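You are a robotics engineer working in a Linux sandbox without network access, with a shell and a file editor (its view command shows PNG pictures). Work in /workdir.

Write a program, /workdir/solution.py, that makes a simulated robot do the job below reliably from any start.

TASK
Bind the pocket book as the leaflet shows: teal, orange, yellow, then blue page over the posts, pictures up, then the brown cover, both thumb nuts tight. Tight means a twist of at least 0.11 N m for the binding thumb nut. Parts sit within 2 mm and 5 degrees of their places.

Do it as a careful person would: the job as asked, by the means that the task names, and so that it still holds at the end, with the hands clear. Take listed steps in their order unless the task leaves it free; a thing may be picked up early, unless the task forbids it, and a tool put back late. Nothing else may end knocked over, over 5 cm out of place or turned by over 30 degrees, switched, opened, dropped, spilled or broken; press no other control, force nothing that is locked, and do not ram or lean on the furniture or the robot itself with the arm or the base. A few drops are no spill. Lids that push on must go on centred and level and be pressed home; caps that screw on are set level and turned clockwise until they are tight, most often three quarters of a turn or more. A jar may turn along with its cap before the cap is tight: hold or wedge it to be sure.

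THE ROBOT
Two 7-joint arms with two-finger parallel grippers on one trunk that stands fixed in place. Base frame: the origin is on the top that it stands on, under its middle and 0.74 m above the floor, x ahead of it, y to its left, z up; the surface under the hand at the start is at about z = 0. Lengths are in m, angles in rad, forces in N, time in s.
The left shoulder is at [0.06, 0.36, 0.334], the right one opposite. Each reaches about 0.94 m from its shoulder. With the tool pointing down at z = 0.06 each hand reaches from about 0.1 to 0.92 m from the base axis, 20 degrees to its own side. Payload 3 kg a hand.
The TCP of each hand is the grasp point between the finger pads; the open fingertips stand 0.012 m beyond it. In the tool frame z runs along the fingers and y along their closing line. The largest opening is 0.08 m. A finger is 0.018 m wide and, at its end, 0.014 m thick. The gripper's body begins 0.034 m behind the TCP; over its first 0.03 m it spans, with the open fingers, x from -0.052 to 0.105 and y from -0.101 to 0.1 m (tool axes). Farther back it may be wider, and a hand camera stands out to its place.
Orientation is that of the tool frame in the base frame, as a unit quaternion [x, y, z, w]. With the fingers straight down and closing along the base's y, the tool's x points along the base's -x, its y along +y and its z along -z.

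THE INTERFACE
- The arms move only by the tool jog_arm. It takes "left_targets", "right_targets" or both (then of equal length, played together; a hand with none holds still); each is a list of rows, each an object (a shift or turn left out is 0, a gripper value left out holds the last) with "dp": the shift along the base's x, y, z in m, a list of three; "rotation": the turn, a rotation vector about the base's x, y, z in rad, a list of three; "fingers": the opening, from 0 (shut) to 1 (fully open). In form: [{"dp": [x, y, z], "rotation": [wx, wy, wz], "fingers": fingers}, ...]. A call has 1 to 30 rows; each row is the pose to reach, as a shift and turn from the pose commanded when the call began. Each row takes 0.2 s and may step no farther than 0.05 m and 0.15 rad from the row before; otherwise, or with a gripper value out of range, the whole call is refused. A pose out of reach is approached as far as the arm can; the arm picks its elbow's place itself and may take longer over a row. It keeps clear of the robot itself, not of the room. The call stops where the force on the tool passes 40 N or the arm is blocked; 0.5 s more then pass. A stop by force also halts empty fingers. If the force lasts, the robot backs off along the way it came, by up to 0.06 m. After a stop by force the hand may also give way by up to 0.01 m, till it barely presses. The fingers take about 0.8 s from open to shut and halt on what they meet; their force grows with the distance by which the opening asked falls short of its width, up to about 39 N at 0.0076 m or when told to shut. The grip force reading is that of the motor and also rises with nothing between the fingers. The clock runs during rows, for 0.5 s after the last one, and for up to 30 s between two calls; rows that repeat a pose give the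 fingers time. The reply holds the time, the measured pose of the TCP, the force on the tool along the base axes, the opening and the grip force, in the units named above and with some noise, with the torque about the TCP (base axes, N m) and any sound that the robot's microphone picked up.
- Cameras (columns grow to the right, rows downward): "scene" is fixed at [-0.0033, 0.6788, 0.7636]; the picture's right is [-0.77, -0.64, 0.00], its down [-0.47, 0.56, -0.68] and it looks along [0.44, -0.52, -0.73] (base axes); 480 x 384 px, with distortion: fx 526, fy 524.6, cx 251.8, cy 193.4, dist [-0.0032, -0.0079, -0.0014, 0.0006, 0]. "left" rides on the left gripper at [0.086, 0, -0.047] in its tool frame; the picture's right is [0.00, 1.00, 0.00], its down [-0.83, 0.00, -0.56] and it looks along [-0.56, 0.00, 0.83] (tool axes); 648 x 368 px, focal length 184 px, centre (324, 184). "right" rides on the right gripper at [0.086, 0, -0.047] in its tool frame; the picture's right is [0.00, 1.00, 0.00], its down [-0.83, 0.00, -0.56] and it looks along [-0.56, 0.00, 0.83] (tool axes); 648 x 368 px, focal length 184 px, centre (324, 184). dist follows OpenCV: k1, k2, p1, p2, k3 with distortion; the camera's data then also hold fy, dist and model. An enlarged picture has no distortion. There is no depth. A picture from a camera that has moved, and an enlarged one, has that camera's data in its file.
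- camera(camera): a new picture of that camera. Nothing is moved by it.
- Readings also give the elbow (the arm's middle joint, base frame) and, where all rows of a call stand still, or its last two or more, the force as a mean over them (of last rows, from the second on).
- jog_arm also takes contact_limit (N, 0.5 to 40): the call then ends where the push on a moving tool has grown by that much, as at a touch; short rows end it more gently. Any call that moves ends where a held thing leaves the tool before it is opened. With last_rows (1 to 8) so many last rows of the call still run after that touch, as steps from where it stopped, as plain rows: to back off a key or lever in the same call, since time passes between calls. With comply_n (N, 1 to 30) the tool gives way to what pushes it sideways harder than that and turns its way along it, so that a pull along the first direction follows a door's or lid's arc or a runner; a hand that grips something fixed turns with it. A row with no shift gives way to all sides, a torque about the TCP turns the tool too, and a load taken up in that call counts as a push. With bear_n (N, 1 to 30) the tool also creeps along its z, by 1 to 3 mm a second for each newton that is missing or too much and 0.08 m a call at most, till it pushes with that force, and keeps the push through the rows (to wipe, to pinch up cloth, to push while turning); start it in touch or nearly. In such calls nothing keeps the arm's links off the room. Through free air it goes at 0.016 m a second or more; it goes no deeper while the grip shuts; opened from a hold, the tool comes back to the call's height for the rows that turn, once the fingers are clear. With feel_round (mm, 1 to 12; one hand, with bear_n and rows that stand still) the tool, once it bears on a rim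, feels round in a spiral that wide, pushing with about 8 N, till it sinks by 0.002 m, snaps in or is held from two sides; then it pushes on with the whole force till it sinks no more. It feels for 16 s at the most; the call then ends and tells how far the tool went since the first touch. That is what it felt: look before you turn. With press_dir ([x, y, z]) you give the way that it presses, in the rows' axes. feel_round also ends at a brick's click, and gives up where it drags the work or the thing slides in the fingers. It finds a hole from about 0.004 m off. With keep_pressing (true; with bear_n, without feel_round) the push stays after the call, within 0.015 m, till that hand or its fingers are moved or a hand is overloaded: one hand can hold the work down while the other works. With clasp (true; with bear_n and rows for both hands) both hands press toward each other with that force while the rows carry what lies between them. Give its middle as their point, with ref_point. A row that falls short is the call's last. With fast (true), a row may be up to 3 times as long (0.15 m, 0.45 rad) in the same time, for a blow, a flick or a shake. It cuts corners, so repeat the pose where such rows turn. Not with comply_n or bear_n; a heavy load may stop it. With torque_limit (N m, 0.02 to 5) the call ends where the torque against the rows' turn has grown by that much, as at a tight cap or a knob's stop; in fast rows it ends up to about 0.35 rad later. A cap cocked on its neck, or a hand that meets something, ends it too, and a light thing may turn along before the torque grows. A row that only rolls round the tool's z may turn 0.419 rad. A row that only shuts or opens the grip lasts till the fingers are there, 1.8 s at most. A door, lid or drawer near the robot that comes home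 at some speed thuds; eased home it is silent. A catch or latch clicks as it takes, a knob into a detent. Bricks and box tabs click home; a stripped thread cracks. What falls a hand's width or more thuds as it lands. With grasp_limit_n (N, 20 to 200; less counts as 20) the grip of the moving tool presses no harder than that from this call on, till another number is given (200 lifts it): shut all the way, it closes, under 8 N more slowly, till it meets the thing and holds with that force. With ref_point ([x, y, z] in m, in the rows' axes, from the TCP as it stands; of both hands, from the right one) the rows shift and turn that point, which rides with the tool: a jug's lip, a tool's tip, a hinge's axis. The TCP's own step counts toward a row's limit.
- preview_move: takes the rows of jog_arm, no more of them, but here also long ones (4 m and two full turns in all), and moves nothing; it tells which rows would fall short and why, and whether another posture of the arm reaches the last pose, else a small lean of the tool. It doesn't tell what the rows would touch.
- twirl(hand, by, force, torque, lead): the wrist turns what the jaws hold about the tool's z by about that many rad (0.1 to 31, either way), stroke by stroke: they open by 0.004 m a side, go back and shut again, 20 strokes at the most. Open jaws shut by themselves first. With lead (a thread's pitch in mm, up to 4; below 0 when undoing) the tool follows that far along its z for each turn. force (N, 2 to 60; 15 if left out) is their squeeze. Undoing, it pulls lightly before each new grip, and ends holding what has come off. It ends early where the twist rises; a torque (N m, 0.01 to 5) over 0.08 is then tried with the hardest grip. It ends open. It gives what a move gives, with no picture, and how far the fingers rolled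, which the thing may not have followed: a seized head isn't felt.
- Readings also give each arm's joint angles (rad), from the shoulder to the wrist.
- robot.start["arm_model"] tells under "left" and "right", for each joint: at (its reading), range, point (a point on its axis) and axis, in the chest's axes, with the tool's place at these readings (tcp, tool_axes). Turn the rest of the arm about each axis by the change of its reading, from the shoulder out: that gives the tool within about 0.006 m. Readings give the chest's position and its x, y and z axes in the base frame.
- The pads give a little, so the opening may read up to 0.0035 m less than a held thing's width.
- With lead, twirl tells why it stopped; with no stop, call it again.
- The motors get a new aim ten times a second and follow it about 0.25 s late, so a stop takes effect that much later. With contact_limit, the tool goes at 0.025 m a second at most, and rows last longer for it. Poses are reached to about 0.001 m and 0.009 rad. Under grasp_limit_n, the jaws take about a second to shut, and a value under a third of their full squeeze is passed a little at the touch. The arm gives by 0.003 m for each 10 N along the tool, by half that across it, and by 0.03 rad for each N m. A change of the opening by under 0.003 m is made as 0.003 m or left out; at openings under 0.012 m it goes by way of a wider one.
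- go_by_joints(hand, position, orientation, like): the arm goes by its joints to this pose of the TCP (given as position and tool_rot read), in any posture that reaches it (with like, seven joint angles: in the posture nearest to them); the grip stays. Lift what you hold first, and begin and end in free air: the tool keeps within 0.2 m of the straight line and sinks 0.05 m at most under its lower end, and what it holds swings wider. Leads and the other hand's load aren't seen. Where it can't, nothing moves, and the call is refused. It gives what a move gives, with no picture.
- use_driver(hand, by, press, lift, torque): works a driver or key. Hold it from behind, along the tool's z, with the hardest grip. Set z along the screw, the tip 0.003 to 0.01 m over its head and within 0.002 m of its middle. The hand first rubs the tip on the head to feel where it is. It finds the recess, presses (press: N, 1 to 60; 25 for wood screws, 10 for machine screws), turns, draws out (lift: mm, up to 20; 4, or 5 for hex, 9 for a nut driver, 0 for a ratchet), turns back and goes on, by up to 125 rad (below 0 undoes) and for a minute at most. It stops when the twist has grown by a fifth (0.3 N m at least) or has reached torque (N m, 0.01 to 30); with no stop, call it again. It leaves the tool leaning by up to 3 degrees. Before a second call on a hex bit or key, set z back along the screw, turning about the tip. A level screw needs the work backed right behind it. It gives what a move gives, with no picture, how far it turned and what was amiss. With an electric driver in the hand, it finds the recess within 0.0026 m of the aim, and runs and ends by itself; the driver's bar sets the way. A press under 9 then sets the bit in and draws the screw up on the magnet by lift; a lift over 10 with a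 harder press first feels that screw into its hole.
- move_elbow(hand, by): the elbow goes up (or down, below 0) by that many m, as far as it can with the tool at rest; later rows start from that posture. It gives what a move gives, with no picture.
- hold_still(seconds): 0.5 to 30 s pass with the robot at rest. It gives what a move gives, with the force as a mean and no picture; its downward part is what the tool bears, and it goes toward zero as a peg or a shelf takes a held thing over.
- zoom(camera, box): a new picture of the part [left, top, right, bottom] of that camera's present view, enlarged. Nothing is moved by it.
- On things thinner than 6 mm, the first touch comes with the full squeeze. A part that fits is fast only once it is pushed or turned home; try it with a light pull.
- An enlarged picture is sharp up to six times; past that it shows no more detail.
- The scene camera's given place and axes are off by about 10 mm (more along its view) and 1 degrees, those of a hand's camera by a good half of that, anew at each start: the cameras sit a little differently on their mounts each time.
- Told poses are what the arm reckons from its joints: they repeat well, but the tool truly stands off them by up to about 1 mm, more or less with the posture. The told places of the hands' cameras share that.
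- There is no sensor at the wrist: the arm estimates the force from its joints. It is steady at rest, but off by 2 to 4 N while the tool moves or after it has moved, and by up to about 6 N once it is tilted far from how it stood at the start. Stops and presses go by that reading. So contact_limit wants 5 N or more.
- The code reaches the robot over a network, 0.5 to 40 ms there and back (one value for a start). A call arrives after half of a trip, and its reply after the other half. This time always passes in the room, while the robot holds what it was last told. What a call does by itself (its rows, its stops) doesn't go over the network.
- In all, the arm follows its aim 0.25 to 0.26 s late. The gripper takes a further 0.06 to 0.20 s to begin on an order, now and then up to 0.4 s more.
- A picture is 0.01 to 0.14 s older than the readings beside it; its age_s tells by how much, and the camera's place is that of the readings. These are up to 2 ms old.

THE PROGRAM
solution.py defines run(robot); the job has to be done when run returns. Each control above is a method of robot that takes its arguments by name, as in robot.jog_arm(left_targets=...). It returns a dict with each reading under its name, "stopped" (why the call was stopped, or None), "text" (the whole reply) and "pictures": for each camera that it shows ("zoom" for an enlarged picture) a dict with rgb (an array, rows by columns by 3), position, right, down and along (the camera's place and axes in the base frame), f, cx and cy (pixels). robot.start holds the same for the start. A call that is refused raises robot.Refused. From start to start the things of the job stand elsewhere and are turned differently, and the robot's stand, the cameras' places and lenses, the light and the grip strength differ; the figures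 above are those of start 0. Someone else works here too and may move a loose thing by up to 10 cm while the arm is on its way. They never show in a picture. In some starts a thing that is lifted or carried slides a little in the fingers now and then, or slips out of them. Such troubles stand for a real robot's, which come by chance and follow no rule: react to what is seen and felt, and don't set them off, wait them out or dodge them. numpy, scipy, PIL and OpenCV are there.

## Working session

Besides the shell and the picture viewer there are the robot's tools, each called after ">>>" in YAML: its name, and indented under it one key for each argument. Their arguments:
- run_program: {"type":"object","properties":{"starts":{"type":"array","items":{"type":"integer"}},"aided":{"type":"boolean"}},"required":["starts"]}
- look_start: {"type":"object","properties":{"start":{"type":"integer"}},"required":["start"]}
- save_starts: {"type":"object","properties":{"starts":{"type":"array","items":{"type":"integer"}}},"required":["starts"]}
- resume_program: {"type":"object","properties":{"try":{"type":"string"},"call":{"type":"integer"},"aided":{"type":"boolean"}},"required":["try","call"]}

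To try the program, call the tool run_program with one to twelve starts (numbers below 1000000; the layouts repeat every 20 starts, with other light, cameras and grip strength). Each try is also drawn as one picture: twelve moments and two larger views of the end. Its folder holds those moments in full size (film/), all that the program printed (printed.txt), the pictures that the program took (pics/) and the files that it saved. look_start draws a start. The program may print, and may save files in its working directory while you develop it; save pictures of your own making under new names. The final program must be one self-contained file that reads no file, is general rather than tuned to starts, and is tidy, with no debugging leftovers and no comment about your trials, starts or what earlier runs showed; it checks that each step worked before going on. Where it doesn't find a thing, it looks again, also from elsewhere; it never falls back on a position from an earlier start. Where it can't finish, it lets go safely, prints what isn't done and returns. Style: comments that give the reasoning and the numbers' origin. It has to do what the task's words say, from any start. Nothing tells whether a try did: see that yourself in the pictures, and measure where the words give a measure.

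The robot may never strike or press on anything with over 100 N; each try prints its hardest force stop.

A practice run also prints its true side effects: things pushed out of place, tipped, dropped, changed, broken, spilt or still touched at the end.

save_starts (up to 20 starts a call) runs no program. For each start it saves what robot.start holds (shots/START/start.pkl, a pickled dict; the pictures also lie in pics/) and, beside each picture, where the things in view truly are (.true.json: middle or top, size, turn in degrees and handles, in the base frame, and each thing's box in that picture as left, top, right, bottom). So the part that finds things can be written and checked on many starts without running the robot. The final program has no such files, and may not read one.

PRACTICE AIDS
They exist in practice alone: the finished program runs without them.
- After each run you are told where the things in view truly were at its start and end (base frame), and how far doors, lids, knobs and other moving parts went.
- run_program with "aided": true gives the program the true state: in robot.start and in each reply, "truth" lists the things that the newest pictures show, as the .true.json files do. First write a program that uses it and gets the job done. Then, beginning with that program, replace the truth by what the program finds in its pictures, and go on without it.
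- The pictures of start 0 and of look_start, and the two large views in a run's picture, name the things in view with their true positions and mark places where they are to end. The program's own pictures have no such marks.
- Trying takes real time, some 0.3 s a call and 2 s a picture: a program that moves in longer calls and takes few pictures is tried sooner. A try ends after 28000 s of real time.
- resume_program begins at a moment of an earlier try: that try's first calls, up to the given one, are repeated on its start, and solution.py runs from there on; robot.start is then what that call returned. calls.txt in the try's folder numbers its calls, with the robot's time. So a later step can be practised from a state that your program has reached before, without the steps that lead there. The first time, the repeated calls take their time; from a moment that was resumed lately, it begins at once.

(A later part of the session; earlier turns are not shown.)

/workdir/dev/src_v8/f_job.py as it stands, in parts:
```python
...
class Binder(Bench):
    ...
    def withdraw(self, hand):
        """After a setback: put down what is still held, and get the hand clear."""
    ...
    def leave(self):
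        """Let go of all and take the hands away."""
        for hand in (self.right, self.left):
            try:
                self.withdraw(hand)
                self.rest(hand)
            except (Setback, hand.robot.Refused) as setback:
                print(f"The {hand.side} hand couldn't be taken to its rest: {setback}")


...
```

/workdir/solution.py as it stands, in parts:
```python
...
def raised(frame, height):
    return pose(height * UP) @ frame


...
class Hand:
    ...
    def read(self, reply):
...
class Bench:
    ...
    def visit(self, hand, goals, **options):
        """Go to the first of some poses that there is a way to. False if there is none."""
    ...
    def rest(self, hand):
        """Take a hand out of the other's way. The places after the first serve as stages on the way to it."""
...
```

```bash
cd /workdir; tail -40 runs/048_start142/calls.txt | cut -c1-260; echo; tail -14 runs/048_start167/calls.txt | cut -c1-300; grep -n "def rest" -A28 src/*.py; grep -n "def route" -A60 src/*.py | cut -c1-170
```

```text
751 816.8 s jog_arm
752 816.8 s zoom
753 816.9 s preview_move
754 818.6 s jog_arm
755 818.6 s zoom
756 819.4 s preview_move
757 821.0 s jog_arm
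758 821.1 s zoom
759 823.9 s jog_arm
760 825.8 s jog_arm
761 827.1 s jog_arm
762 828.0 s jog_arm
763 828.9 s jog_arm
764 829.8 s jog_arm
765 829.8 s zoom
766 830.1 s preview_move
767 831.0 s jog_arm
768 831.0 s zoom
769 833.8 s jog_arm
770 835.7 s jog_arm
771 837.0 s jog_arm
772 837.9 s jog_arm
773 838.8 s jog_arm
774 839.7 s jog_arm
775 839.7 s zoom
776 840.1 s preview_move
777 841.0 s jog_arm
778 841.0 s zoom
779 843.8 s jog_arm
780 845.7 s jog_arm
781 847.0 s jog_arm
782 847.9 s jog_arm
783 849.0 s jog_arm
784 849.9 s jog_arm
785 849.9 s zoom
786 851.4 s jog_arm
787 852.8 s move_elbow
788 852.8 s preview_move
789 856.3 s jog_arm
790 857.4 s move_elbow

741 810.6 s preview_move
742 812.3 s jog_arm
743 813.2 s jog_arm
744 813.3 s preview_move
745 814.6 s jog_arm
746 814.6 s zoom
747 817.3 s jog_arm
748 819.2 s jog_arm
749 821.1 s jog_arm
750 822.0 s jog_arm
751 823.0 s jog_arm
752 824.1 s jog_arm
753 824.1 s zoom
754 825.7 s jog_arm
src/e_bench.py:129:    def rest(self, hand):
src/e_bench.py-130-        """Take a hand out of the other's way. The places after the first serve as stages on the way to it."""
src/e_bench.py-131-        for _ in RESTS[hand.side]:
src/e_bench.py-132-            if np.abs(hand.aim - RESTS[hand.side][0]).max() < 0.02:
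src/e_bench.py-133-                return
src/e_bench.py-134-            if not self.visit(hand, RESTS[hand.side]):
src/e_bench.py-135-                raise Setback(f"the {hand.side} hand has no clear way to its rest")
src/e_bench.py-136-            hand.raise_elbow(0.3)
src/e_bench.py-137-
src/e_bench.py-138-    def viewpoints(self, hand, point, distance, tilts, cost):
src/e_bench.py-139-        """Poses from which a hand's camera can look at a point, in the order of a cost."""
src/e_bench.py-140-        poses = [hand.camera_to(point, distance, yaw, tilt)
src/e_bench.py-141-                 for yaw in np.radians(np.arange(0, 360, 30)) for tilt in tilts]
src/e_bench.py-142-        return (goal for goal in sorted(poses, key=cost)
src/e_bench.py-143-                if hand.reaches(goal) and self.is_clear(hand, goal, hand.FULL_OPENING, finger_room=12 * MM))
src/e_bench.py-144-
src/e_bench.py-145-    def look_round(self, hand, thing, distance, count, margin):
src/e_bench.py-146-        """Close views of a thing from directions at least 25 degrees apart."""
src/e_bench.py-147-        views = []
src/e_bench.py-148-        while len(views) < count:
src/e_bench.py-149-            goals = (goal for back in (0, 0.05, 0.1)
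src/e_bench.py-150-                     for goal in self.viewpoints(hand, thing.place, distance + back, (0, 0.3, CAMERA_DOWN),
src/e_bench.py-151-                                                 lambda goal: len(hand.way(hand.aim, goal, 1)))
src/e_bench.py-152-                     if all((goal @ hand.mount)[:3, 2] @ view.told[:3, 2] < 0.9 for view in views))
src/e_bench.py-153-            if not self.visit(hand, goals, opening=hand.FULL_OPENING):
src/e_bench.py-154-                break
src/e_bench.py-155-            views.append(hand.look(thing, margin=margin))
src/e_bench.py-156-        if not views:
src/e_bench.py-157-            raise Setback(f"the {hand.side} hand can't get a close look at the {thing.name}")
src/e_bench.py:83:    def route(self, hand, goal):
src/e_bench.py-84-        """The poses to pass on the way to a goal, high enough to clear the book's
src/e_bench.py-85-        posts and nuts; None if there is no way."""
src/e_bench.py-86-        parts = [hand.fingers, hand.palm]
src/e_bench.py-87-        parts += [hand.load.at(hand.grip)] if hand.load else []
src/e_bench.py-88-        ceiling = max([thing.points[:, 2].max() for thing in self.things(hand.load)], default=0) + 7 * MM
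src/e_bench.py-89-
src/e_bench.py-90-        def over(frame):
src/e_bench.py-91-            lowest = min(carry(frame, part.points)[:, 2].min() for part in parts)
src/e_bench.py-92-            return raised(frame, max(0, ceiling - lowest))
src/e_bench.py-93-
src/e_bench.py-94-        start, end = over(hand.aim), over(goal)
src/e_bench.py-95-        middle = (start + end)[:3, 3] / 2
src/e_bench.py-96-        # Where the straight way passes too near the leaflet, the hand does its turning
src/e_bench.py-97-        # nearer the robot or higher up; too near the shoulder, it does so farther out.
src/e_bench.py-98-        places = [middle + shift for shift in [(-0.05, 0, 0), (-0.1, 0, 0.05), (-0.05, 0, 0.2),
src/e_bench.py-99-                                               (0.07, 0.03, 0), (0.14, 0.05, 0.1)]]
src/e_bench.py-100-        places += [(x, -y * hand.sense, z) for x, y, z in [(0.3, 0.05, 0.2), (0.4, 0.1, 0.33), (0.46, 0.2, 0.42)]]
src/e_bench.py-101-        detours = [[]] + [[pose(place - frame[:3, 3]) @ frame for frame in (start, end)] for place in places]
src/e_bench.py-102-        for detour in detours:
src/e_bench.py-103-            stops = [start, *detour, end]
src/e_bench.py-104-            rows = [row for a, b in zip(stops, stops[1:]) for row in hand.way(a, b, 0.04)]
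src/e_bench.py-105-            if all(self.is_roomy(hand, row) for row in rows[:-1]):
src/e_bench.py-106-                sag = max(over(row)[2, 3] - row[2, 3] for row in rows)
src/e_bench.py-107-                stops = [raised(stop, sag) for stop in stops]
src/e_bench.py-108-                stops = [stop for stop in stops if not any(np.allclose(stop, p) for p in (hand.aim, goal))]
src/e_bench.py-109-                if self.spares_elbow(hand, hand.rows([*stops, goal])) and hand.can_pass(*stops, goal):
src/e_bench.py-110-                    return [*stops, goal]
src/e_bench.py-111-        return None
src/e_bench.py-112-
src/e_bench.py-113-    def visit(self, hand, goals, **options):
src/e_bench.py-114-        """Go to the first of some poses that there is a way to. False if there is none."""
src/e_bench.py-115-        for goal in islice(goals, 12):
src/e_bench.py-116-            if np.linalg.norm((goal - hand.aim)[:3, 3]) > 0.15:
src/e_bench.py-117-                hand.raise_elbow(0.6)
src/e_bench.py-118-            stops = self.route(hand, goal) or hand.raise_elbow(0.2) and self.route(hand, goal)
src/e_bench.py-119-            if stops:
src/e_bench.py-120-                hand.go(*stops, **options)
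src/e_bench.py-121-                return True
src/e_bench.py-122-            dev_note("   no way to", hand.side, p6(goal))  #DEV
src/e_bench.py-123-        return False
src/e_bench.py-124-
src/e_bench.py-125-    def travel(self, hand, goal, **options):
src/e_bench.py-126-        if not self.visit(hand, [goal], **options):
src/e_bench.py-127-            raise Setback(f"there is no clear way for the {hand.side} hand")
src/e_bench.py-128-
src/e_bench.py-129-    def rest(self, hand):
src/e_bench.py-130-        """Take a hand out of the other's way. The places after the first serve as stages on the way to it."""
src/e_bench.py-131-        for _ in RESTS[hand.side]:
src/e_bench.py-132-            if np.abs(hand.aim - RESTS[hand.side][0]).max() < 0.02:
src/e_bench.py-133-                return
src/e_bench.py-134-            if not self.visit(hand, RESTS[hand.side]):
src/e_bench.py-135-                raise Setback(f"the {hand.side} hand has no clear way to its rest")
src/e_bench.py-136-            hand.raise_elbow(0.3)
src/e_bench.py-137-
src/e_bench.py-138-    def viewpoints(self, hand, point, distance, tilts, cost):
src/e_bench.py-139-        """Poses from which a hand's camera can look at a point, in the order of a cost."""
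src/e_bench.py-140-        poses = [hand.camera_to(point, distance, yaw, tilt)
src/e_bench.py-141-                 for yaw in np.radians(np.arange(0, 360, 30)) for tilt in tilts]
src/e_bench.py-142-        return (goal for goal in sorted(poses, key=cost)
src/e_bench.py-143-                if hand.reaches(goal) and self.is_clear(hand, goal, hand.FULL_OPENING, finger_room=12 * MM))
```

View /workdir/runs/048_start167/film.png

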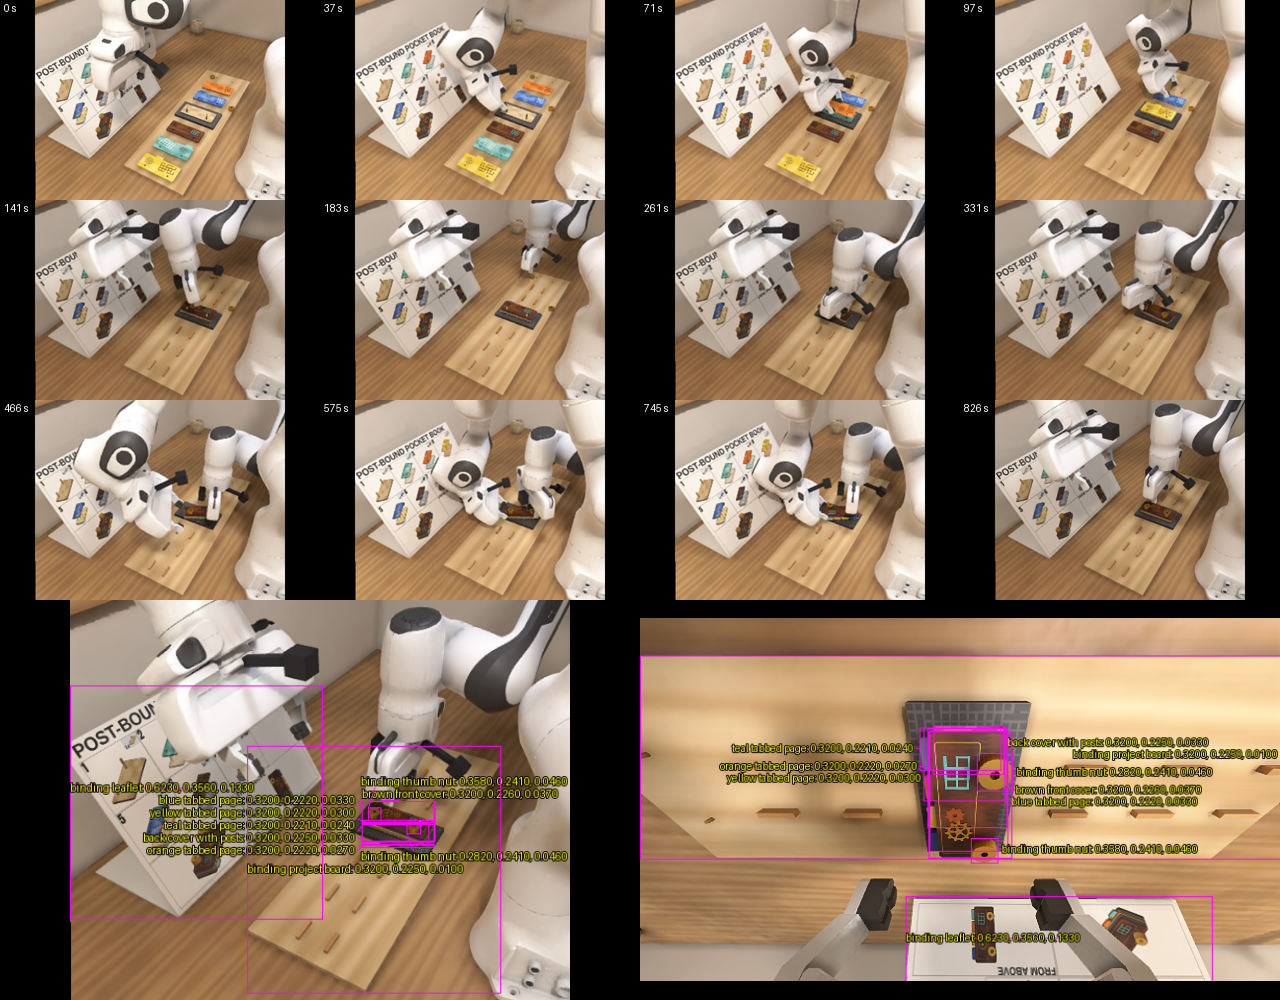

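View /workdir/runs/048_start142/film.png

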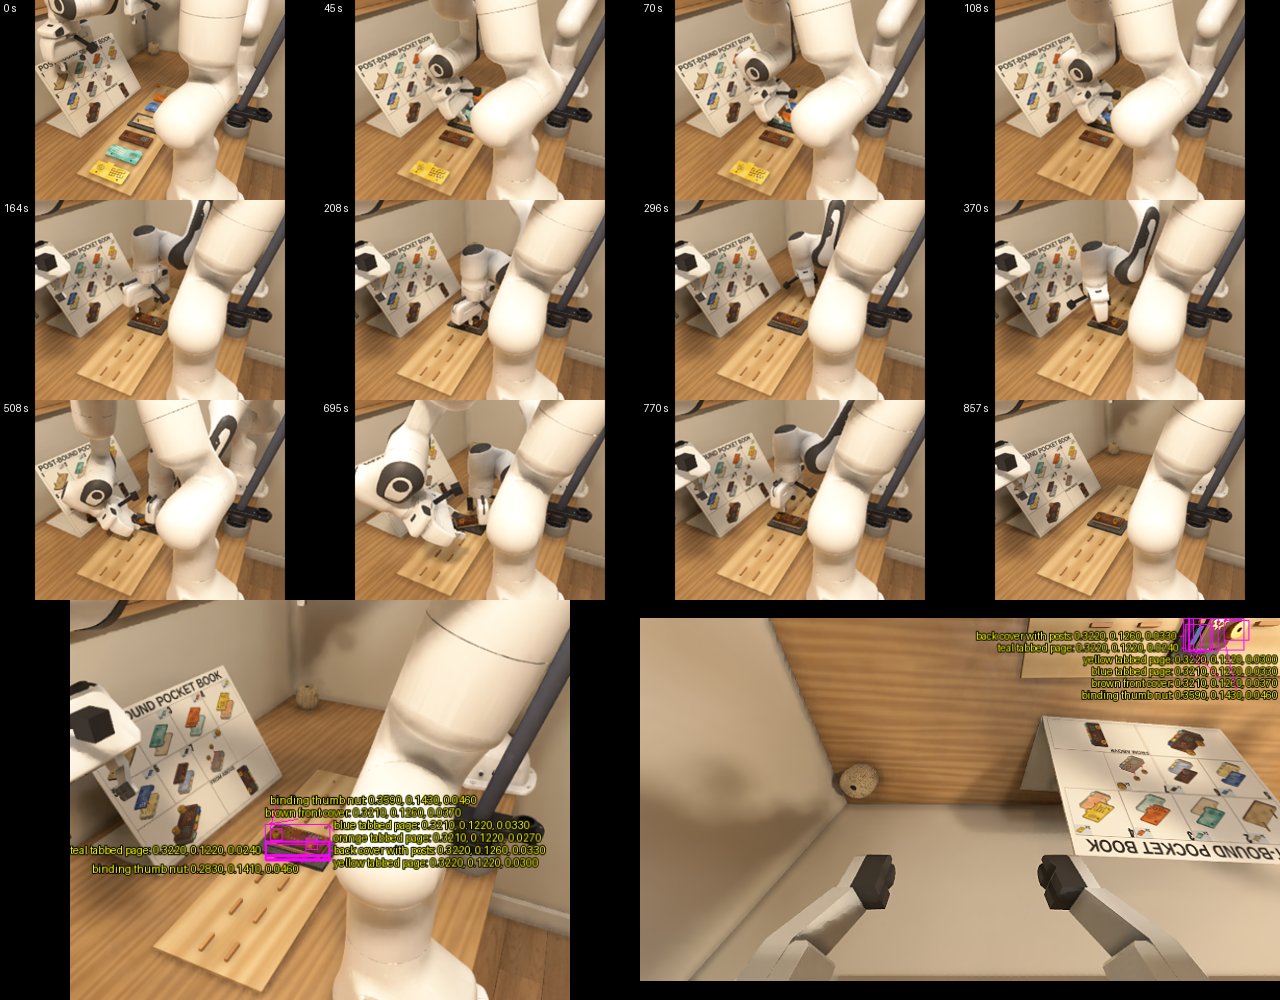

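View /workdir/runs/048_start156/film.png

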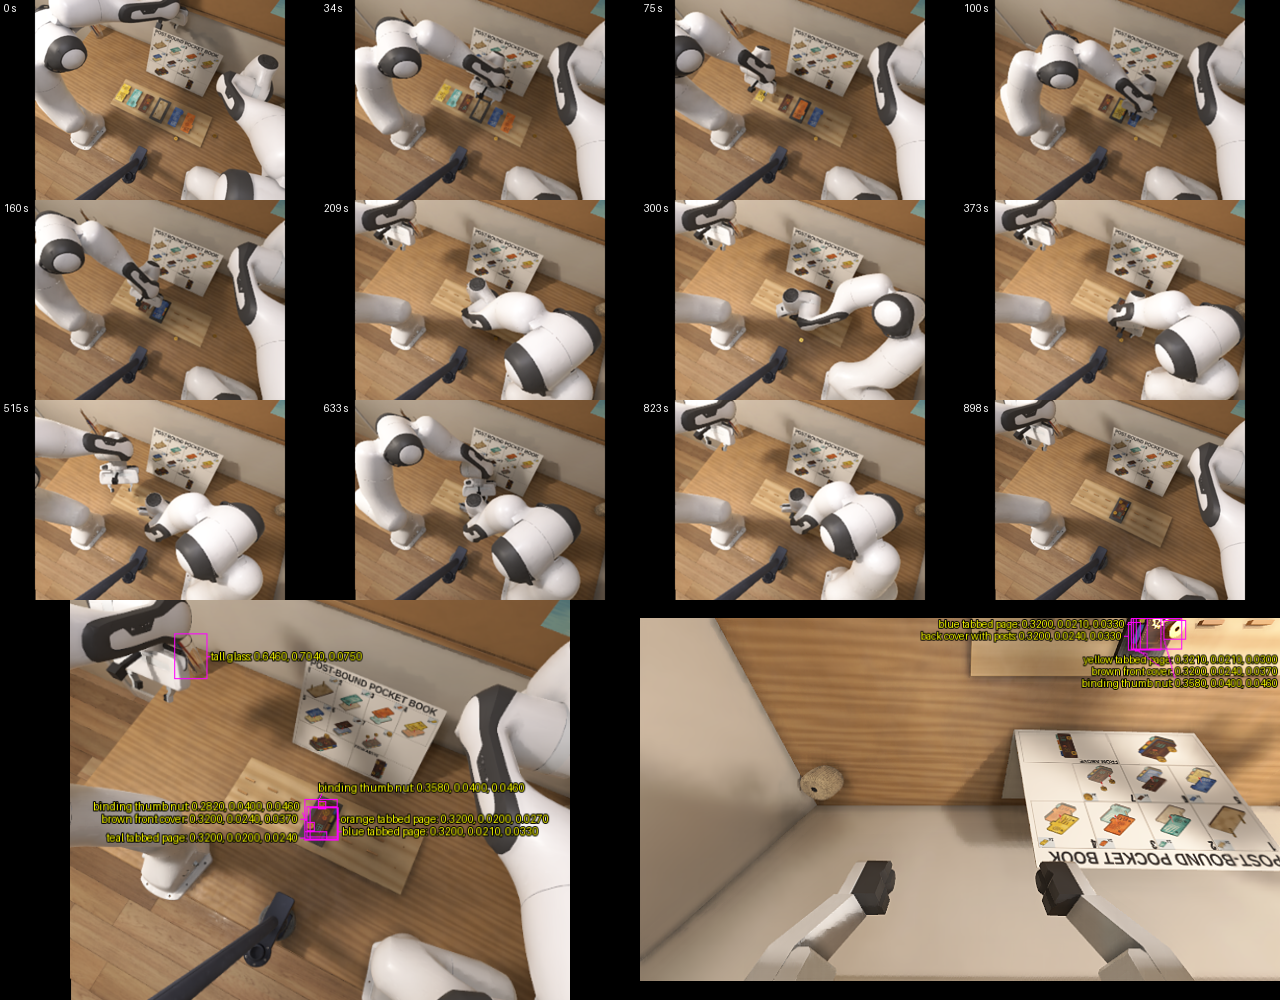

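View /workdir/runs/048_start148/film.png

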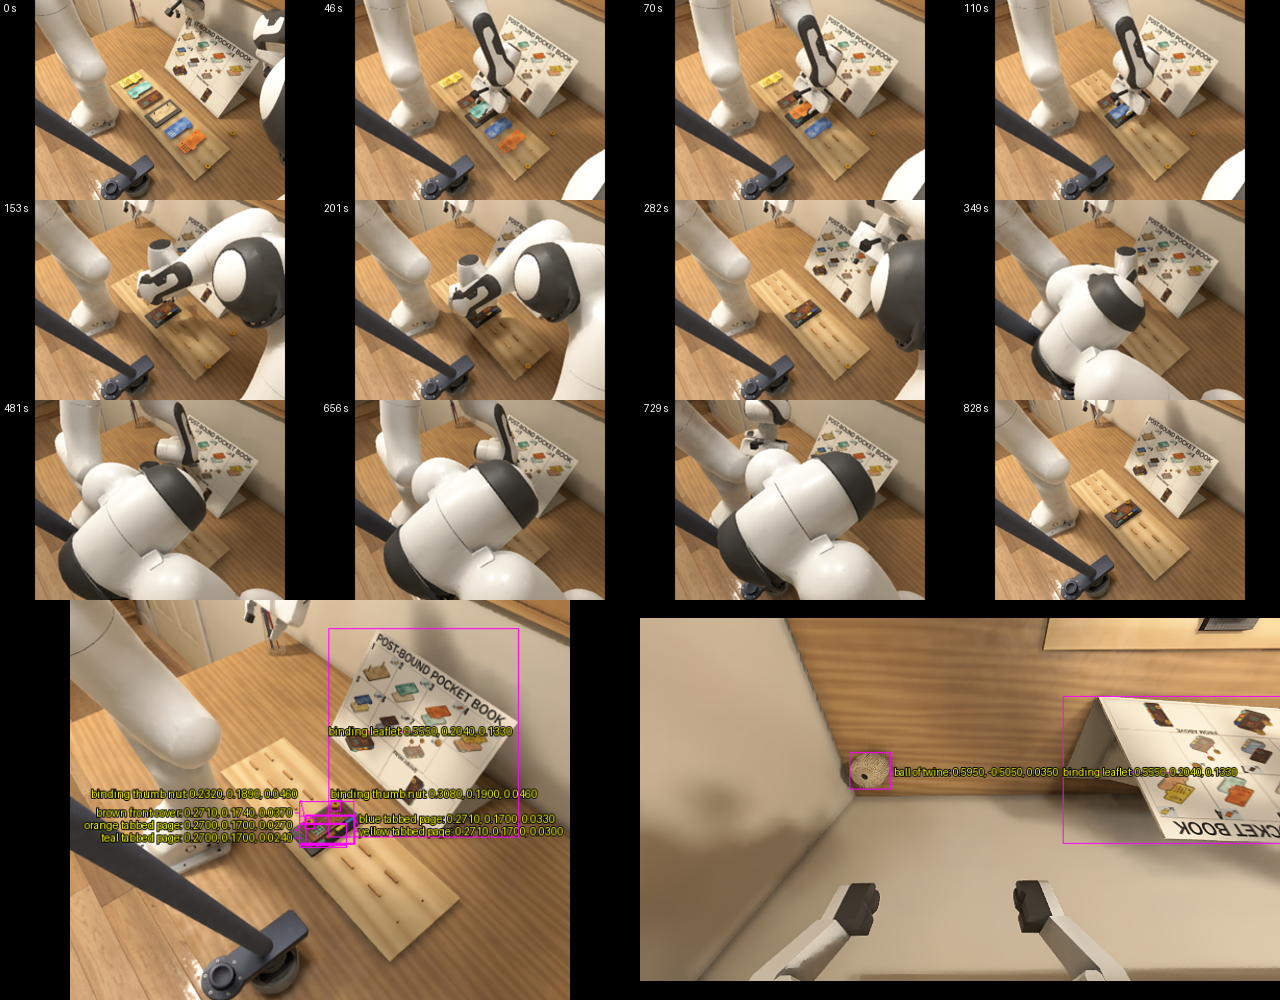

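```bash
cd /workdir && sed -n 1,82p src/e_bench.py; grep -n "def raise_elbow" -A16 src/d_hand.py; grep -n "def elbow_path" -A30 src/d_hand.py; grep -n "def can_pass" -A16 src/d_hand.py; ls runs/048_start167 runs/048_start167/pics | tail -8; (time python3 dev/mock.py 7) 2>&1 | tail -9
```

```text
# ---------------------------------------------------------------- the bench

# A thing counts as seen where this share of its edges is borne out. Right fits
# reach 0.6 to 0.9; outlines laid anywhere else stay under about 0.4.
SEEN = 0.5

# Where the cameras survey the bench from, in turn, and where an idle hand waits:
# all above the leaflet's top, and the waiting places beyond the other hand's work.
STATIONS = {"left": [(0.42, 0.10), (0.37, 0.20), (0.38, 0.02)],
            "right": [(0.38, -0.12), (0.36, 0.02), (0.40, -0.25)]}
STATION_HEIGHT = 0.41
RESTS = {"left": [tool((0.36, 0.50, 0.33), 0, 0.6), tool((0.40, 0.45, 0.40), 0, 0.3)],
         "right": [tool((0.50, -0.30, 0.40)), tool((0.45, -0.22, 0.40)), tool((0.42, -0.12, 0.36), 0.8)]}
# The bench stands in a corner, whose walls lie this far behind and to the right of the board's middle.
CORNER = np.array([0.40, -0.75])
# A moving hand keeps this far from the leaflet and the other hand.
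BERTH = 15 * MM
# Leaned by this much, a hand's camera looks straight down.
CAMERA_DOWN = 0.6
# A nut that seems to lean by less stands upright: it can rest no nearer to upright than 0.3 rad.
UPRIGHT = 0.15


class Bench:
    """What is known of the things on the bench, and the ways to look at them
    and to move among them."""

    def __init__(self, robot):
        self.left, self.right = Hand(robot, "left"), Hand(robot, "right")
        self.board, self.leaflet = make_board(), None
        self.bound, self.book = 0, make_book(0)   # how many layers are on the posts, and the whole stack
        self.posts = None                         # the posts' own pose: the layers have play on them
        self.home = None                          # the book's place on the mat
        self.sheets = {name: make_sheet(name) for name in ORDER}   # those still to be bound
        self.nuts, self.on_post = [], {}          # the nuts that lie about, and those on the posts

    def things(self, *but):
        every = [self.board, self.book, *self.sheets.values(), *self.nuts, *self.on_post.values()]
        return [thing for thing in every if thing.pose is not None and thing not in but]

    def post_foot(self, post):
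        """The point of a post that is level with the top layer's face."""
        return carry(self.posts, np.array([*POSTS[post], stack_height(self.bound)]) * MM)

    def ground(self, point, *but):
        """The height of the highest surface under a point."""
        heights = np.arange(0.06, 0, -MM / 2)
        line = np.column_stack([np.tile(point[:2], (len(heights), 1)), heights])
        return max(heights[thing.gap(line) <= 0].max(initial=0) for thing in self.things(*but))

    # ------------------------------------------------------------ moving

    def is_clear(self, hand, goal, opening, but=(), finger_room=MM, berth=BERTH):
        """Whether a hand at a pose keeps off the table, the things and the other hand."""
        fingers, palm = make_fingers(opening).at(goal), hand.palm.at(goal)
        return (all(part.points[:, 2].min() > room and all(part.distance(t) > room for t in self.things(*but))
                    for part, room in [(fingers, finger_room), (palm, 3 * MM)])
                and self.is_roomy(hand, goal, fingers, berth))

    def is_roomy(self, hand, goal, fingers=None, berth=BERTH):
        """Whether it keeps well off the large obstacles, whose shapes are only roughly known."""
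        other = self.right if hand is self.left else self.left
        large = [other.palm.at(other.pose), other.fingers.at(other.pose), self.leaflet]
        parts = [hand.palm.at(goal), fingers or hand.fingers.at(goal)]
        if self.home is not None:
            back, side = self.home[:2, 3] + CORNER
            # A ball of twine lies along the side wall.
            points = np.concatenate([part.points for part in parts])
            if points[:, 0].max() > back - 0.02 or points[:, 1].min() < side + 0.08:
                return False
        return all(part.distance(thing) > berth for part in parts for thing in large if thing)

    def spares_elbow(self, hand, rows):
        """Whether the elbow, some 0.09 m thick on each side, stays off the side wall.
        Till the board is found, the wall may be as near as the robot's stand allows."""
        limit = -0.42 if self.home is None else self.home[1, 3] + CORNER[1] + 0.13
        path = hand.elbow_path(rows)[:, 1]
        if path.min() < min(limit, path[0] - 5 * MM): dev_note("   elbow would reach", round(path.min(), 3))  #DEV
        return path.min() > min(limit, path[0] - 5 * MM)

198:    def raise_elbow(self, drift):
199-        """Moving as little as it can, the arm lets its elbow drift sideways, which shows
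200-        in joint 3. Puts the elbow up again if that is more than drift; True if it did."""
201-        if abs(self.angles[2]) < drift:
202-            return False
203-        dev_note("   swivel", self.side, self.angles, self.elbow)  #DEV
204-        self.read(self.robot.move_elbow(hand=self.side, by=0.3))
205-        dev_note("   raised", self.angles, self.elbow, p6(inverse(self.aim) @ self.pose))  #DEV
206-        return True
207-
208-    def camera_to(self, point, distance, yaw, tilt):
209-        """The tool pose that has a point in the middle of the camera's picture."""
210-        camera = tool((0, 0, 0), yaw, tilt) @ self.mount @ self.correction
211-        return tool(point - carry(camera, (0, 0, distance)), yaw, tilt)
212-
213-    def picture(self, box):
214-        size = self.lens.rgb.shape[1::-1]
95:    def elbow_path(self, rows):
96-        """Where the elbow will pass on some rows, given that the robot moves its joints as little as it can."""
97-        angles, path = self.angles, [self.elbow]
98-        for row in rows:
99-            angles, elbow = self.posture(angles, row, False)
100-            if angles is None:
101-                break
102-            path.append(elbow)
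103-        return np.array(path)
104-
105-    def way(self, start, goal, step):
106-        """The rows from one pose to another."""
107-        shift, yaw = goal[:3, 3] - start[:3, 3], self.heading(goal) - self.heading(start)
108-        count = int(np.ceil(abs(yaw) / 0.41))
109-        upright = np.linalg.norm(start[:3, 2] + UP) + np.linalg.norm(goal[:3, 2] + UP) < 0.03
110-        if upright and abs(yaw) > 0.15 and np.linalg.norm(shift) < count * MM:
111-            # A roll about the tool's own z may go at 0.419 rad a row, other turns at 0.15.
112-            turns = [start @ level((0, 0, 0), -yaw * k / count) for k in range(1, count + 1)]
113-        else:
114-            rest = turn_of(inverse(start) @ level((0, 0, 0), -yaw) @ goal)
115-            angle = np.linalg.norm(rest + yaw * start[2, :3])
116-            angle = max(angle, np.linalg.norm(rest + yaw * goal[2, :3]))
117-            count = int(np.ceil(max(np.linalg.norm(shift) / step, angle / 0.135, 1)))
118-            turns = [level((0, 0, 0), yaw * k / count) @ start @ pose(turn=rest * k / count)
119-                     for k in range(1, count + 1)]
120-        for k, row in enumerate(turns, 1):
121-            row[:3, 3] = start[:3, 3] + shift * k / count
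122-        return turns
123-
124-    def rows(self, goals, step=0.04):
125-        """The rows through some poses. The arm lags and would cut corners, so each pose comes twice."""
141:    def can_pass(self, *goals):
142-        """Whether the robot expects to get through some poses; it keeps wide of its own arms."""
143-        rows = self.rows(goals)
144-        rows = rows[::-1 - len(rows) // 31][::-1]   # a call has 30 rows at most
145-        reply = self.robot.preview_move(**{f"{self.side}_targets": self.targets(rows)})
146-        return "fall short" not in reply["text"]
147-
148-    def move(self, *goals, step=0.04, opening=None, pressing=False, **limits):
149-        """Go through poses in straight lines. False if the robot stopped or fell short.
150-
151-        Rows count from the pose last commanded, which the robot doesn't tell and
152-        changes at a stop. So that pose is learned again from where the next moves
153-        land, unless they are pressing and so land short on purpose."""
154-        rows = self.rows(goals, step)
155-        for first in range(0, len(rows), 30):
156-            targets = self.targets(rows[first:first + 30])
157-            if opening is not None:
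771_zoom.json
771_zoom.png
788_zoom.json
788_zoom.png
796_zoom.json
796_zoom.png
803_zoom.json
803_zoom.png
L7 0 bound 5 gaps [-0.5, -0.5] book off 0.1 t 809 calls 642 elbow -0.39/-0.53 cpu 16  {'left HITS palm': 333, 'right HITS palm': 336}
      1 x The pads slip on the nut after 13 strokes.
      1 x The pads slip on the nut after 9 strokes.
      1 x The pads slip on the nut after 0 strokes.

real	0m17.622s
user	0m17.357s
sys	0m0.116s
```

```bash
cd /workdir && python3 - <<'E'
p='src/f_job.py'
s=open(p).read()
old='''        """Let go of all and take the hands away."""
        for hand in (self.right, self.left):
            try:
                self.withdraw(hand)
                self.rest(hand)
'''
new='''        """Let go of all and take the hands away. They first rise from the
        work, so that they are clear of it even if the way to a rest is barred."""
        for hand in (self.right, self.left):
            try:
                self.withdraw(hand)
                self.visit(hand, [raised(hand.aim, up) for up in (0.12, 0.06) if hand.aim[2, 3] < 0.2])
                self.rest(hand)
'''
assert s.count(old)==1
open(p,'w').write(s.replace(old,new))
E
python3 dev/build.py final && diff dev/final_v8.py solution.py; awk 'length>116' solution.py; grep -c DEV solution.py; nproc; grep -n "solution\|build\|import" dev/mock.py | head -20
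for l in 7 2 9 1; do (python3 dev/mock.py $l 2>&1 | tail -6 > /tmp/m$l.txt) & done; wait; cat /tmp/m7.txt /tmp/m2.txt /tmp/m9.txt /tmp/m1.txt
```

```text
1964 lines
1945c1945,1946
<         """Let go of all and take the hands away."""
---
>         """Let go of all and take the hands away. They first rise from the
>         work, so that they are clear of it even if the way to a rest is barred."""
1948a1950
>                 self.visit(hand, [raised(hand.aim, up) for up in (0.12, 0.06) if hand.aim[2, 3] < 0.2])
0
2
2:import sys,glob,pickle,json,time,traceback,os
4:import numpy as np
98:        from scipy.optimize import linprog
201:    import builtins; pr=builtins.print
217:    from collections import Counter
L7 0 bound 5 gaps [-0.5, -0.5] book off 0.1 t 810 calls 644 elbow -0.39/-0.53 cpu 37  {'left HITS palm': 333, 'right HITS palm': 336}
      1 x The pads slip on the nut after 13 strokes.
      1 x The pads slip on the nut after 9 strokes.
      1 x The pads slip on the nut after 0 strokes.
L2 0 bound 5 gaps [-0.5, -0.5] book off 0.1 t 804 calls 637 elbow -0.40/-0.62 cpu 38  {'left HITS palm': 358, 'right HITS palm': 361}
      2 x The pads slip on the nut after 9 strokes.
      1 x The pads slip on the nut after 0 strokes.
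L9 0 bound 5 gaps [-0.5, -0.5] book off 0.1 t 814 calls 645 elbow -0.39/-0.62 cpu 36  {'left HITS palm': 334, 'right HITS palm': 337}
      1 x The pads slip on the nut after 13 strokes.
      1 x The pads slip on the nut after 9 strokes.
      1 x The pads slip on the nut after 0 strokes.
L1 0 bound 5 gaps [-0.5, -0.5] book off 0.1 t 808 calls 637 elbow -0.39/-0.57 cpu 37  {'left HITS palm': 358, 'right HITS palm': 361}
      2 x The pads slip on the nut after 9 strokes.
      1 x The pads slip on the nut after 0 strokes.
```

```bash
cd /workdir && cp solution.py dev/final_v9.py
```

```text
(no output)
```

>>> run_program:
  starts: [187,161,177,169]

```text
start 187: the program ran to its end; ended at 759 s after 728 calls; force stops 0; side effects: none; picture: runs/049_start187/film.png
truly, at the start (base frame, m): back cover with posts middle [0.32, 0.225, 0.033], turned -90.0 degrees; teal tabbed page middle [0.32, 0.407, 0.019], turned -90.0 degrees; orange tabbed page middle [0.32, 0.035, 0.019], turned -90.0 degrees; yellow tabbed page middle [0.32, 0.491, 0.019], turned -90.0 degrees; blue tabbed page middle [0.32, 0.119, 0.019], turned -90.0 degrees; brown front cover middle [0.32, 0.327, 0.019], turned -90.0 degrees; binding thumb nut middle [0.227, 0.138, 0.016], turned 17.0 degrees; binding thumb nut middle [0.37, -0.028, 0.016], turned 16.0 degrees; binding leaflet middle [0.623, 0.356, 0.133], turned -90.0 degrees; binding project board middle [0.32, 0.225, 0.01], turned -90.0 degrees
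truly, at the end (base frame, m): back cover with posts middle [0.32, 0.224, 0.033], turned -91.0 degrees; teal tabbed page middle [0.32, 0.221, 0.024], turned -91.0 degrees; orange tabbed page middle [0.32, 0.221, 0.027], turned -91.0 degrees; yellow tabbed page middle [0.321, 0.221, 0.03], turned -90.0 degrees; blue tabbed page middle [0.32, 0.221, 0.033], turned -90.0 degrees; brown front cover middle [0.32, 0.224, 0.037], turned -90.0 degrees; binding thumb nut middle [0.358, 0.24, 0.046], turned -55.0 degrees; binding thumb nut middle [0.282, 0.241, 0.046], turned 43.0 degrees; binding leaflet middle [0.623, 0.356, 0.133], turned -90.0 degrees; ball of twine middle [0.645, -0.455, 0.035], turned 90.0 degrees; binding project board middle [0.32, 0.225, 0.01], turned -90.0 degrees
The pads slip on the nut after 12 strokes.
The pads slip on the nut after 13 strokes.
The pads slip on the nut after 0 strokes.
The book is bound, and both nuts are tight.

start 161: the program ran to its end; ended at 735 s after 680 calls; force stops 0; side effects: none; picture: runs/049_start161/film.png
truly, at the start (base frame, m): back cover with posts middle [0.32, 0.175, 0.033], turned -90.0 degrees; teal tabbed page middle [0.32, 0.357, 0.019], turned -90.0 degrees; orange tabbed page middle [0.32, -0.015, 0.019], turned -90.0 degrees; yellow tabbed page middle [0.32, 0.441, 0.019], turned -90.0 degrees; blue tabbed page middle [0.32, 0.069, 0.019], turned -90.0 degrees; brown front cover middle [0.32, 0.277, 0.019], turned -90.0 degrees; binding thumb nut middle [0.212, -0.032, 0.01], turned 151.0 degrees; binding thumb nut middle [0.444, -0.12, 0.007], turned -135.0 degrees; binding leaflet middle [0.604, 0.131, 0.133], turned -86.0 degrees; binding project board middle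 [0.32, 0.175, 0.01], turned -90.0 degrees
truly, at the end (base frame, m): back cover with posts middle [0.32, 0.176, 0.033], turned -90.0 degrees; teal tabbed page middle [0.32, 0.172, 0.024], turned -90.0 degrees; orange tabbed page middle [0.32, 0.172, 0.027], turned -90.0 degrees; yellow tabbed page middle [0.32, 0.172, 0.03], turned -90.0 degrees; blue tabbed page middle [0.32, 0.172, 0.033], turned -90.0 degrees; brown front cover middle [0.32, 0.176, 0.037], turned -90.0 degrees; binding thumb nut middle [0.358, 0.191, 0.046], turned 151.0 degrees; binding thumb nut middle [0.282, 0.192, 0.046], turned 177.0 degrees; ball of twine middle [0.645, -0.505, 0.035], turned 90.0 degrees
The pads slip on the nut after 9 strokes.
The pads slip on the nut after 4 strokes.
The pads slip on the nut after 0 strokes.
The book is bound, and both nuts are tight.

start 177: the program ran to its end; ended at 852 s after 801 calls; force stops 0; side effects: none; picture: runs/049_start177/film.png
truly, at the start (base frame, m): back cover with posts middle [0.272, 0.172, 0.033], turned -90.0 degrees; teal tabbed page middle [0.273, 0.354, 0.019], turned -90.0 degrees; orange tabbed page middle [0.271, -0.018, 0.019], turned -90.0 degrees; yellow tabbed page middle [0.273, 0.438, 0.019], turned -90.0 degrees; blue tabbed page middle [0.271, 0.066, 0.019], turned -90.0 degrees; brown front cover middle [0.272, 0.274, 0.019], turned -90.0 degrees; binding thumb nut middle [0.249, -0.128, 0.016], turned 165.0 degrees; binding thumb nut middle [0.383, -0.093, 0.011], turned -87.0 degrees; binding leaflet middle [0.577, 0.167, 0.133], turned -91.0 degrees
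truly, at the end (base frame, m): back cover with posts middle [0.272, 0.171, 0.033], turned -91.0 degrees; teal tabbed page middle [0.273, 0.167, 0.024], turned -91.0 degrees; orange tabbed page middle [0.273, 0.168, 0.027], turned -91.0 degrees; yellow tabbed page middle [0.272, 0.168, 0.03], turned -91.0 degrees; blue tabbed page middle [0.272, 0.168, 0.033], turned -91.0 degrees; brown front cover middle [0.272, 0.171, 0.037], turned -91.0 degrees; binding thumb nut middle [0.235, 0.188, 0.046], turned 72.0 degrees; binding thumb nut middle [0.311, 0.186, 0.046], turned -137.0 degrees; ball of twine middle [0.595, -0.505, 0.035], turned 90.0 degrees; art brush middle [0.582, 0.84, 0.125], turned -175.0 degrees
Setback: the left hand was stopped: stopped in row 4 (left hand): the held thing left the tool; the commanded pose is now the measured one
Setback: the right hand was stopped: stopped in row 2 (right hand): the held thing left the tool; the commanded pose is now the measured one
The pads slip on the nut after 15 strokes.
The pads slip on the nut after 10 strokes.
The pads slip on the nut after 0 strokes.
The book is bound, and both nuts are tight.

start 169: the program ran to its end; ended at 923 s after 860 calls; force stops 0; side effects: none; picture: runs/049_start169/film.png
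truly, at the start (base frame, m): back cover with posts middle [0.32, 0.125, 0.033], turned -90.0 degrees; teal tabbed page middle [0.32, 0.307, 0.019], turned -90.0 degrees; orange tabbed page middle [0.32, -0.065, 0.019], turned -90.0 degrees; yellow tabbed page middle [0.32, 0.391, 0.019], turned -90.0 degrees; blue tabbed page middle [0.32, 0.019, 0.019], turned -90.0 degrees; brown front cover middle [0.32, 0.227, 0.019], turned -90.0 degrees; binding thumb nut middle [0.204, 0.047, 0.007], turned 68.0 degrees; binding thumb nut middle [0.379, -0.17, 0.016], turned 178.0 degrees; binding leaflet middle [0.618, 0.116, 0.133], turned -88.0 degrees; binding project board middle [0.32, 0.125, 0.01], turned -90.0 degrees
truly, at the end (base frame, m): back cover with posts middle [0.319, 0.126, 0.033], turned -90.0 degrees; teal tabbed page middle [0.32, 0.122, 0.024], turned -90.0 degrees; orange tabbed page middle [0.319, 0.122, 0.027], turned -91.0 degrees; yellow tabbed page middle [0.32, 0.123, 0.03], turned -90.0 degrees; blue tabbed page middle [0.319, 0.123, 0.033], turned -90.0 degrees; brown front cover middle [0.319, 0.126, 0.037], turned -90.0 degrees; binding thumb nut middle [0.281, 0.143, 0.046], turned 95.0 degrees; binding thumb nut middle [0.357, 0.142, 0.046], turned 155.0 degrees; art brush middle [0.632, 0.79, 0.125], turned -175.0 degrees; art brush middle [0.625, 0.8, 0.126], turned -172.0 degrees
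Setback: the left hand was stopped: stopped in row 1 (left hand): the held thing left the tool; the commanded pose is now the measured one
Setback: there is no room for the fingers at the nut
Setback: no loose nut is to be seen
Setback: the right hand was stopped: stopped in row 8 (right hand): the held thing left the tool; the commanded pose is now the measured one
Setback: the nut isn't where it was
Setback: there is no room for the fingers at the nut
Setback: the right hand was stopped: stopped in row 7 (right hand): the held thing left the tool; the commanded pose is now the measured one
The pads slip on the nut after 11 strokes.
The pads slip on the nut after 8 strokes.
The pads slip on the nut after 0 strokes.
The book is bound, and both nuts are tight.
```

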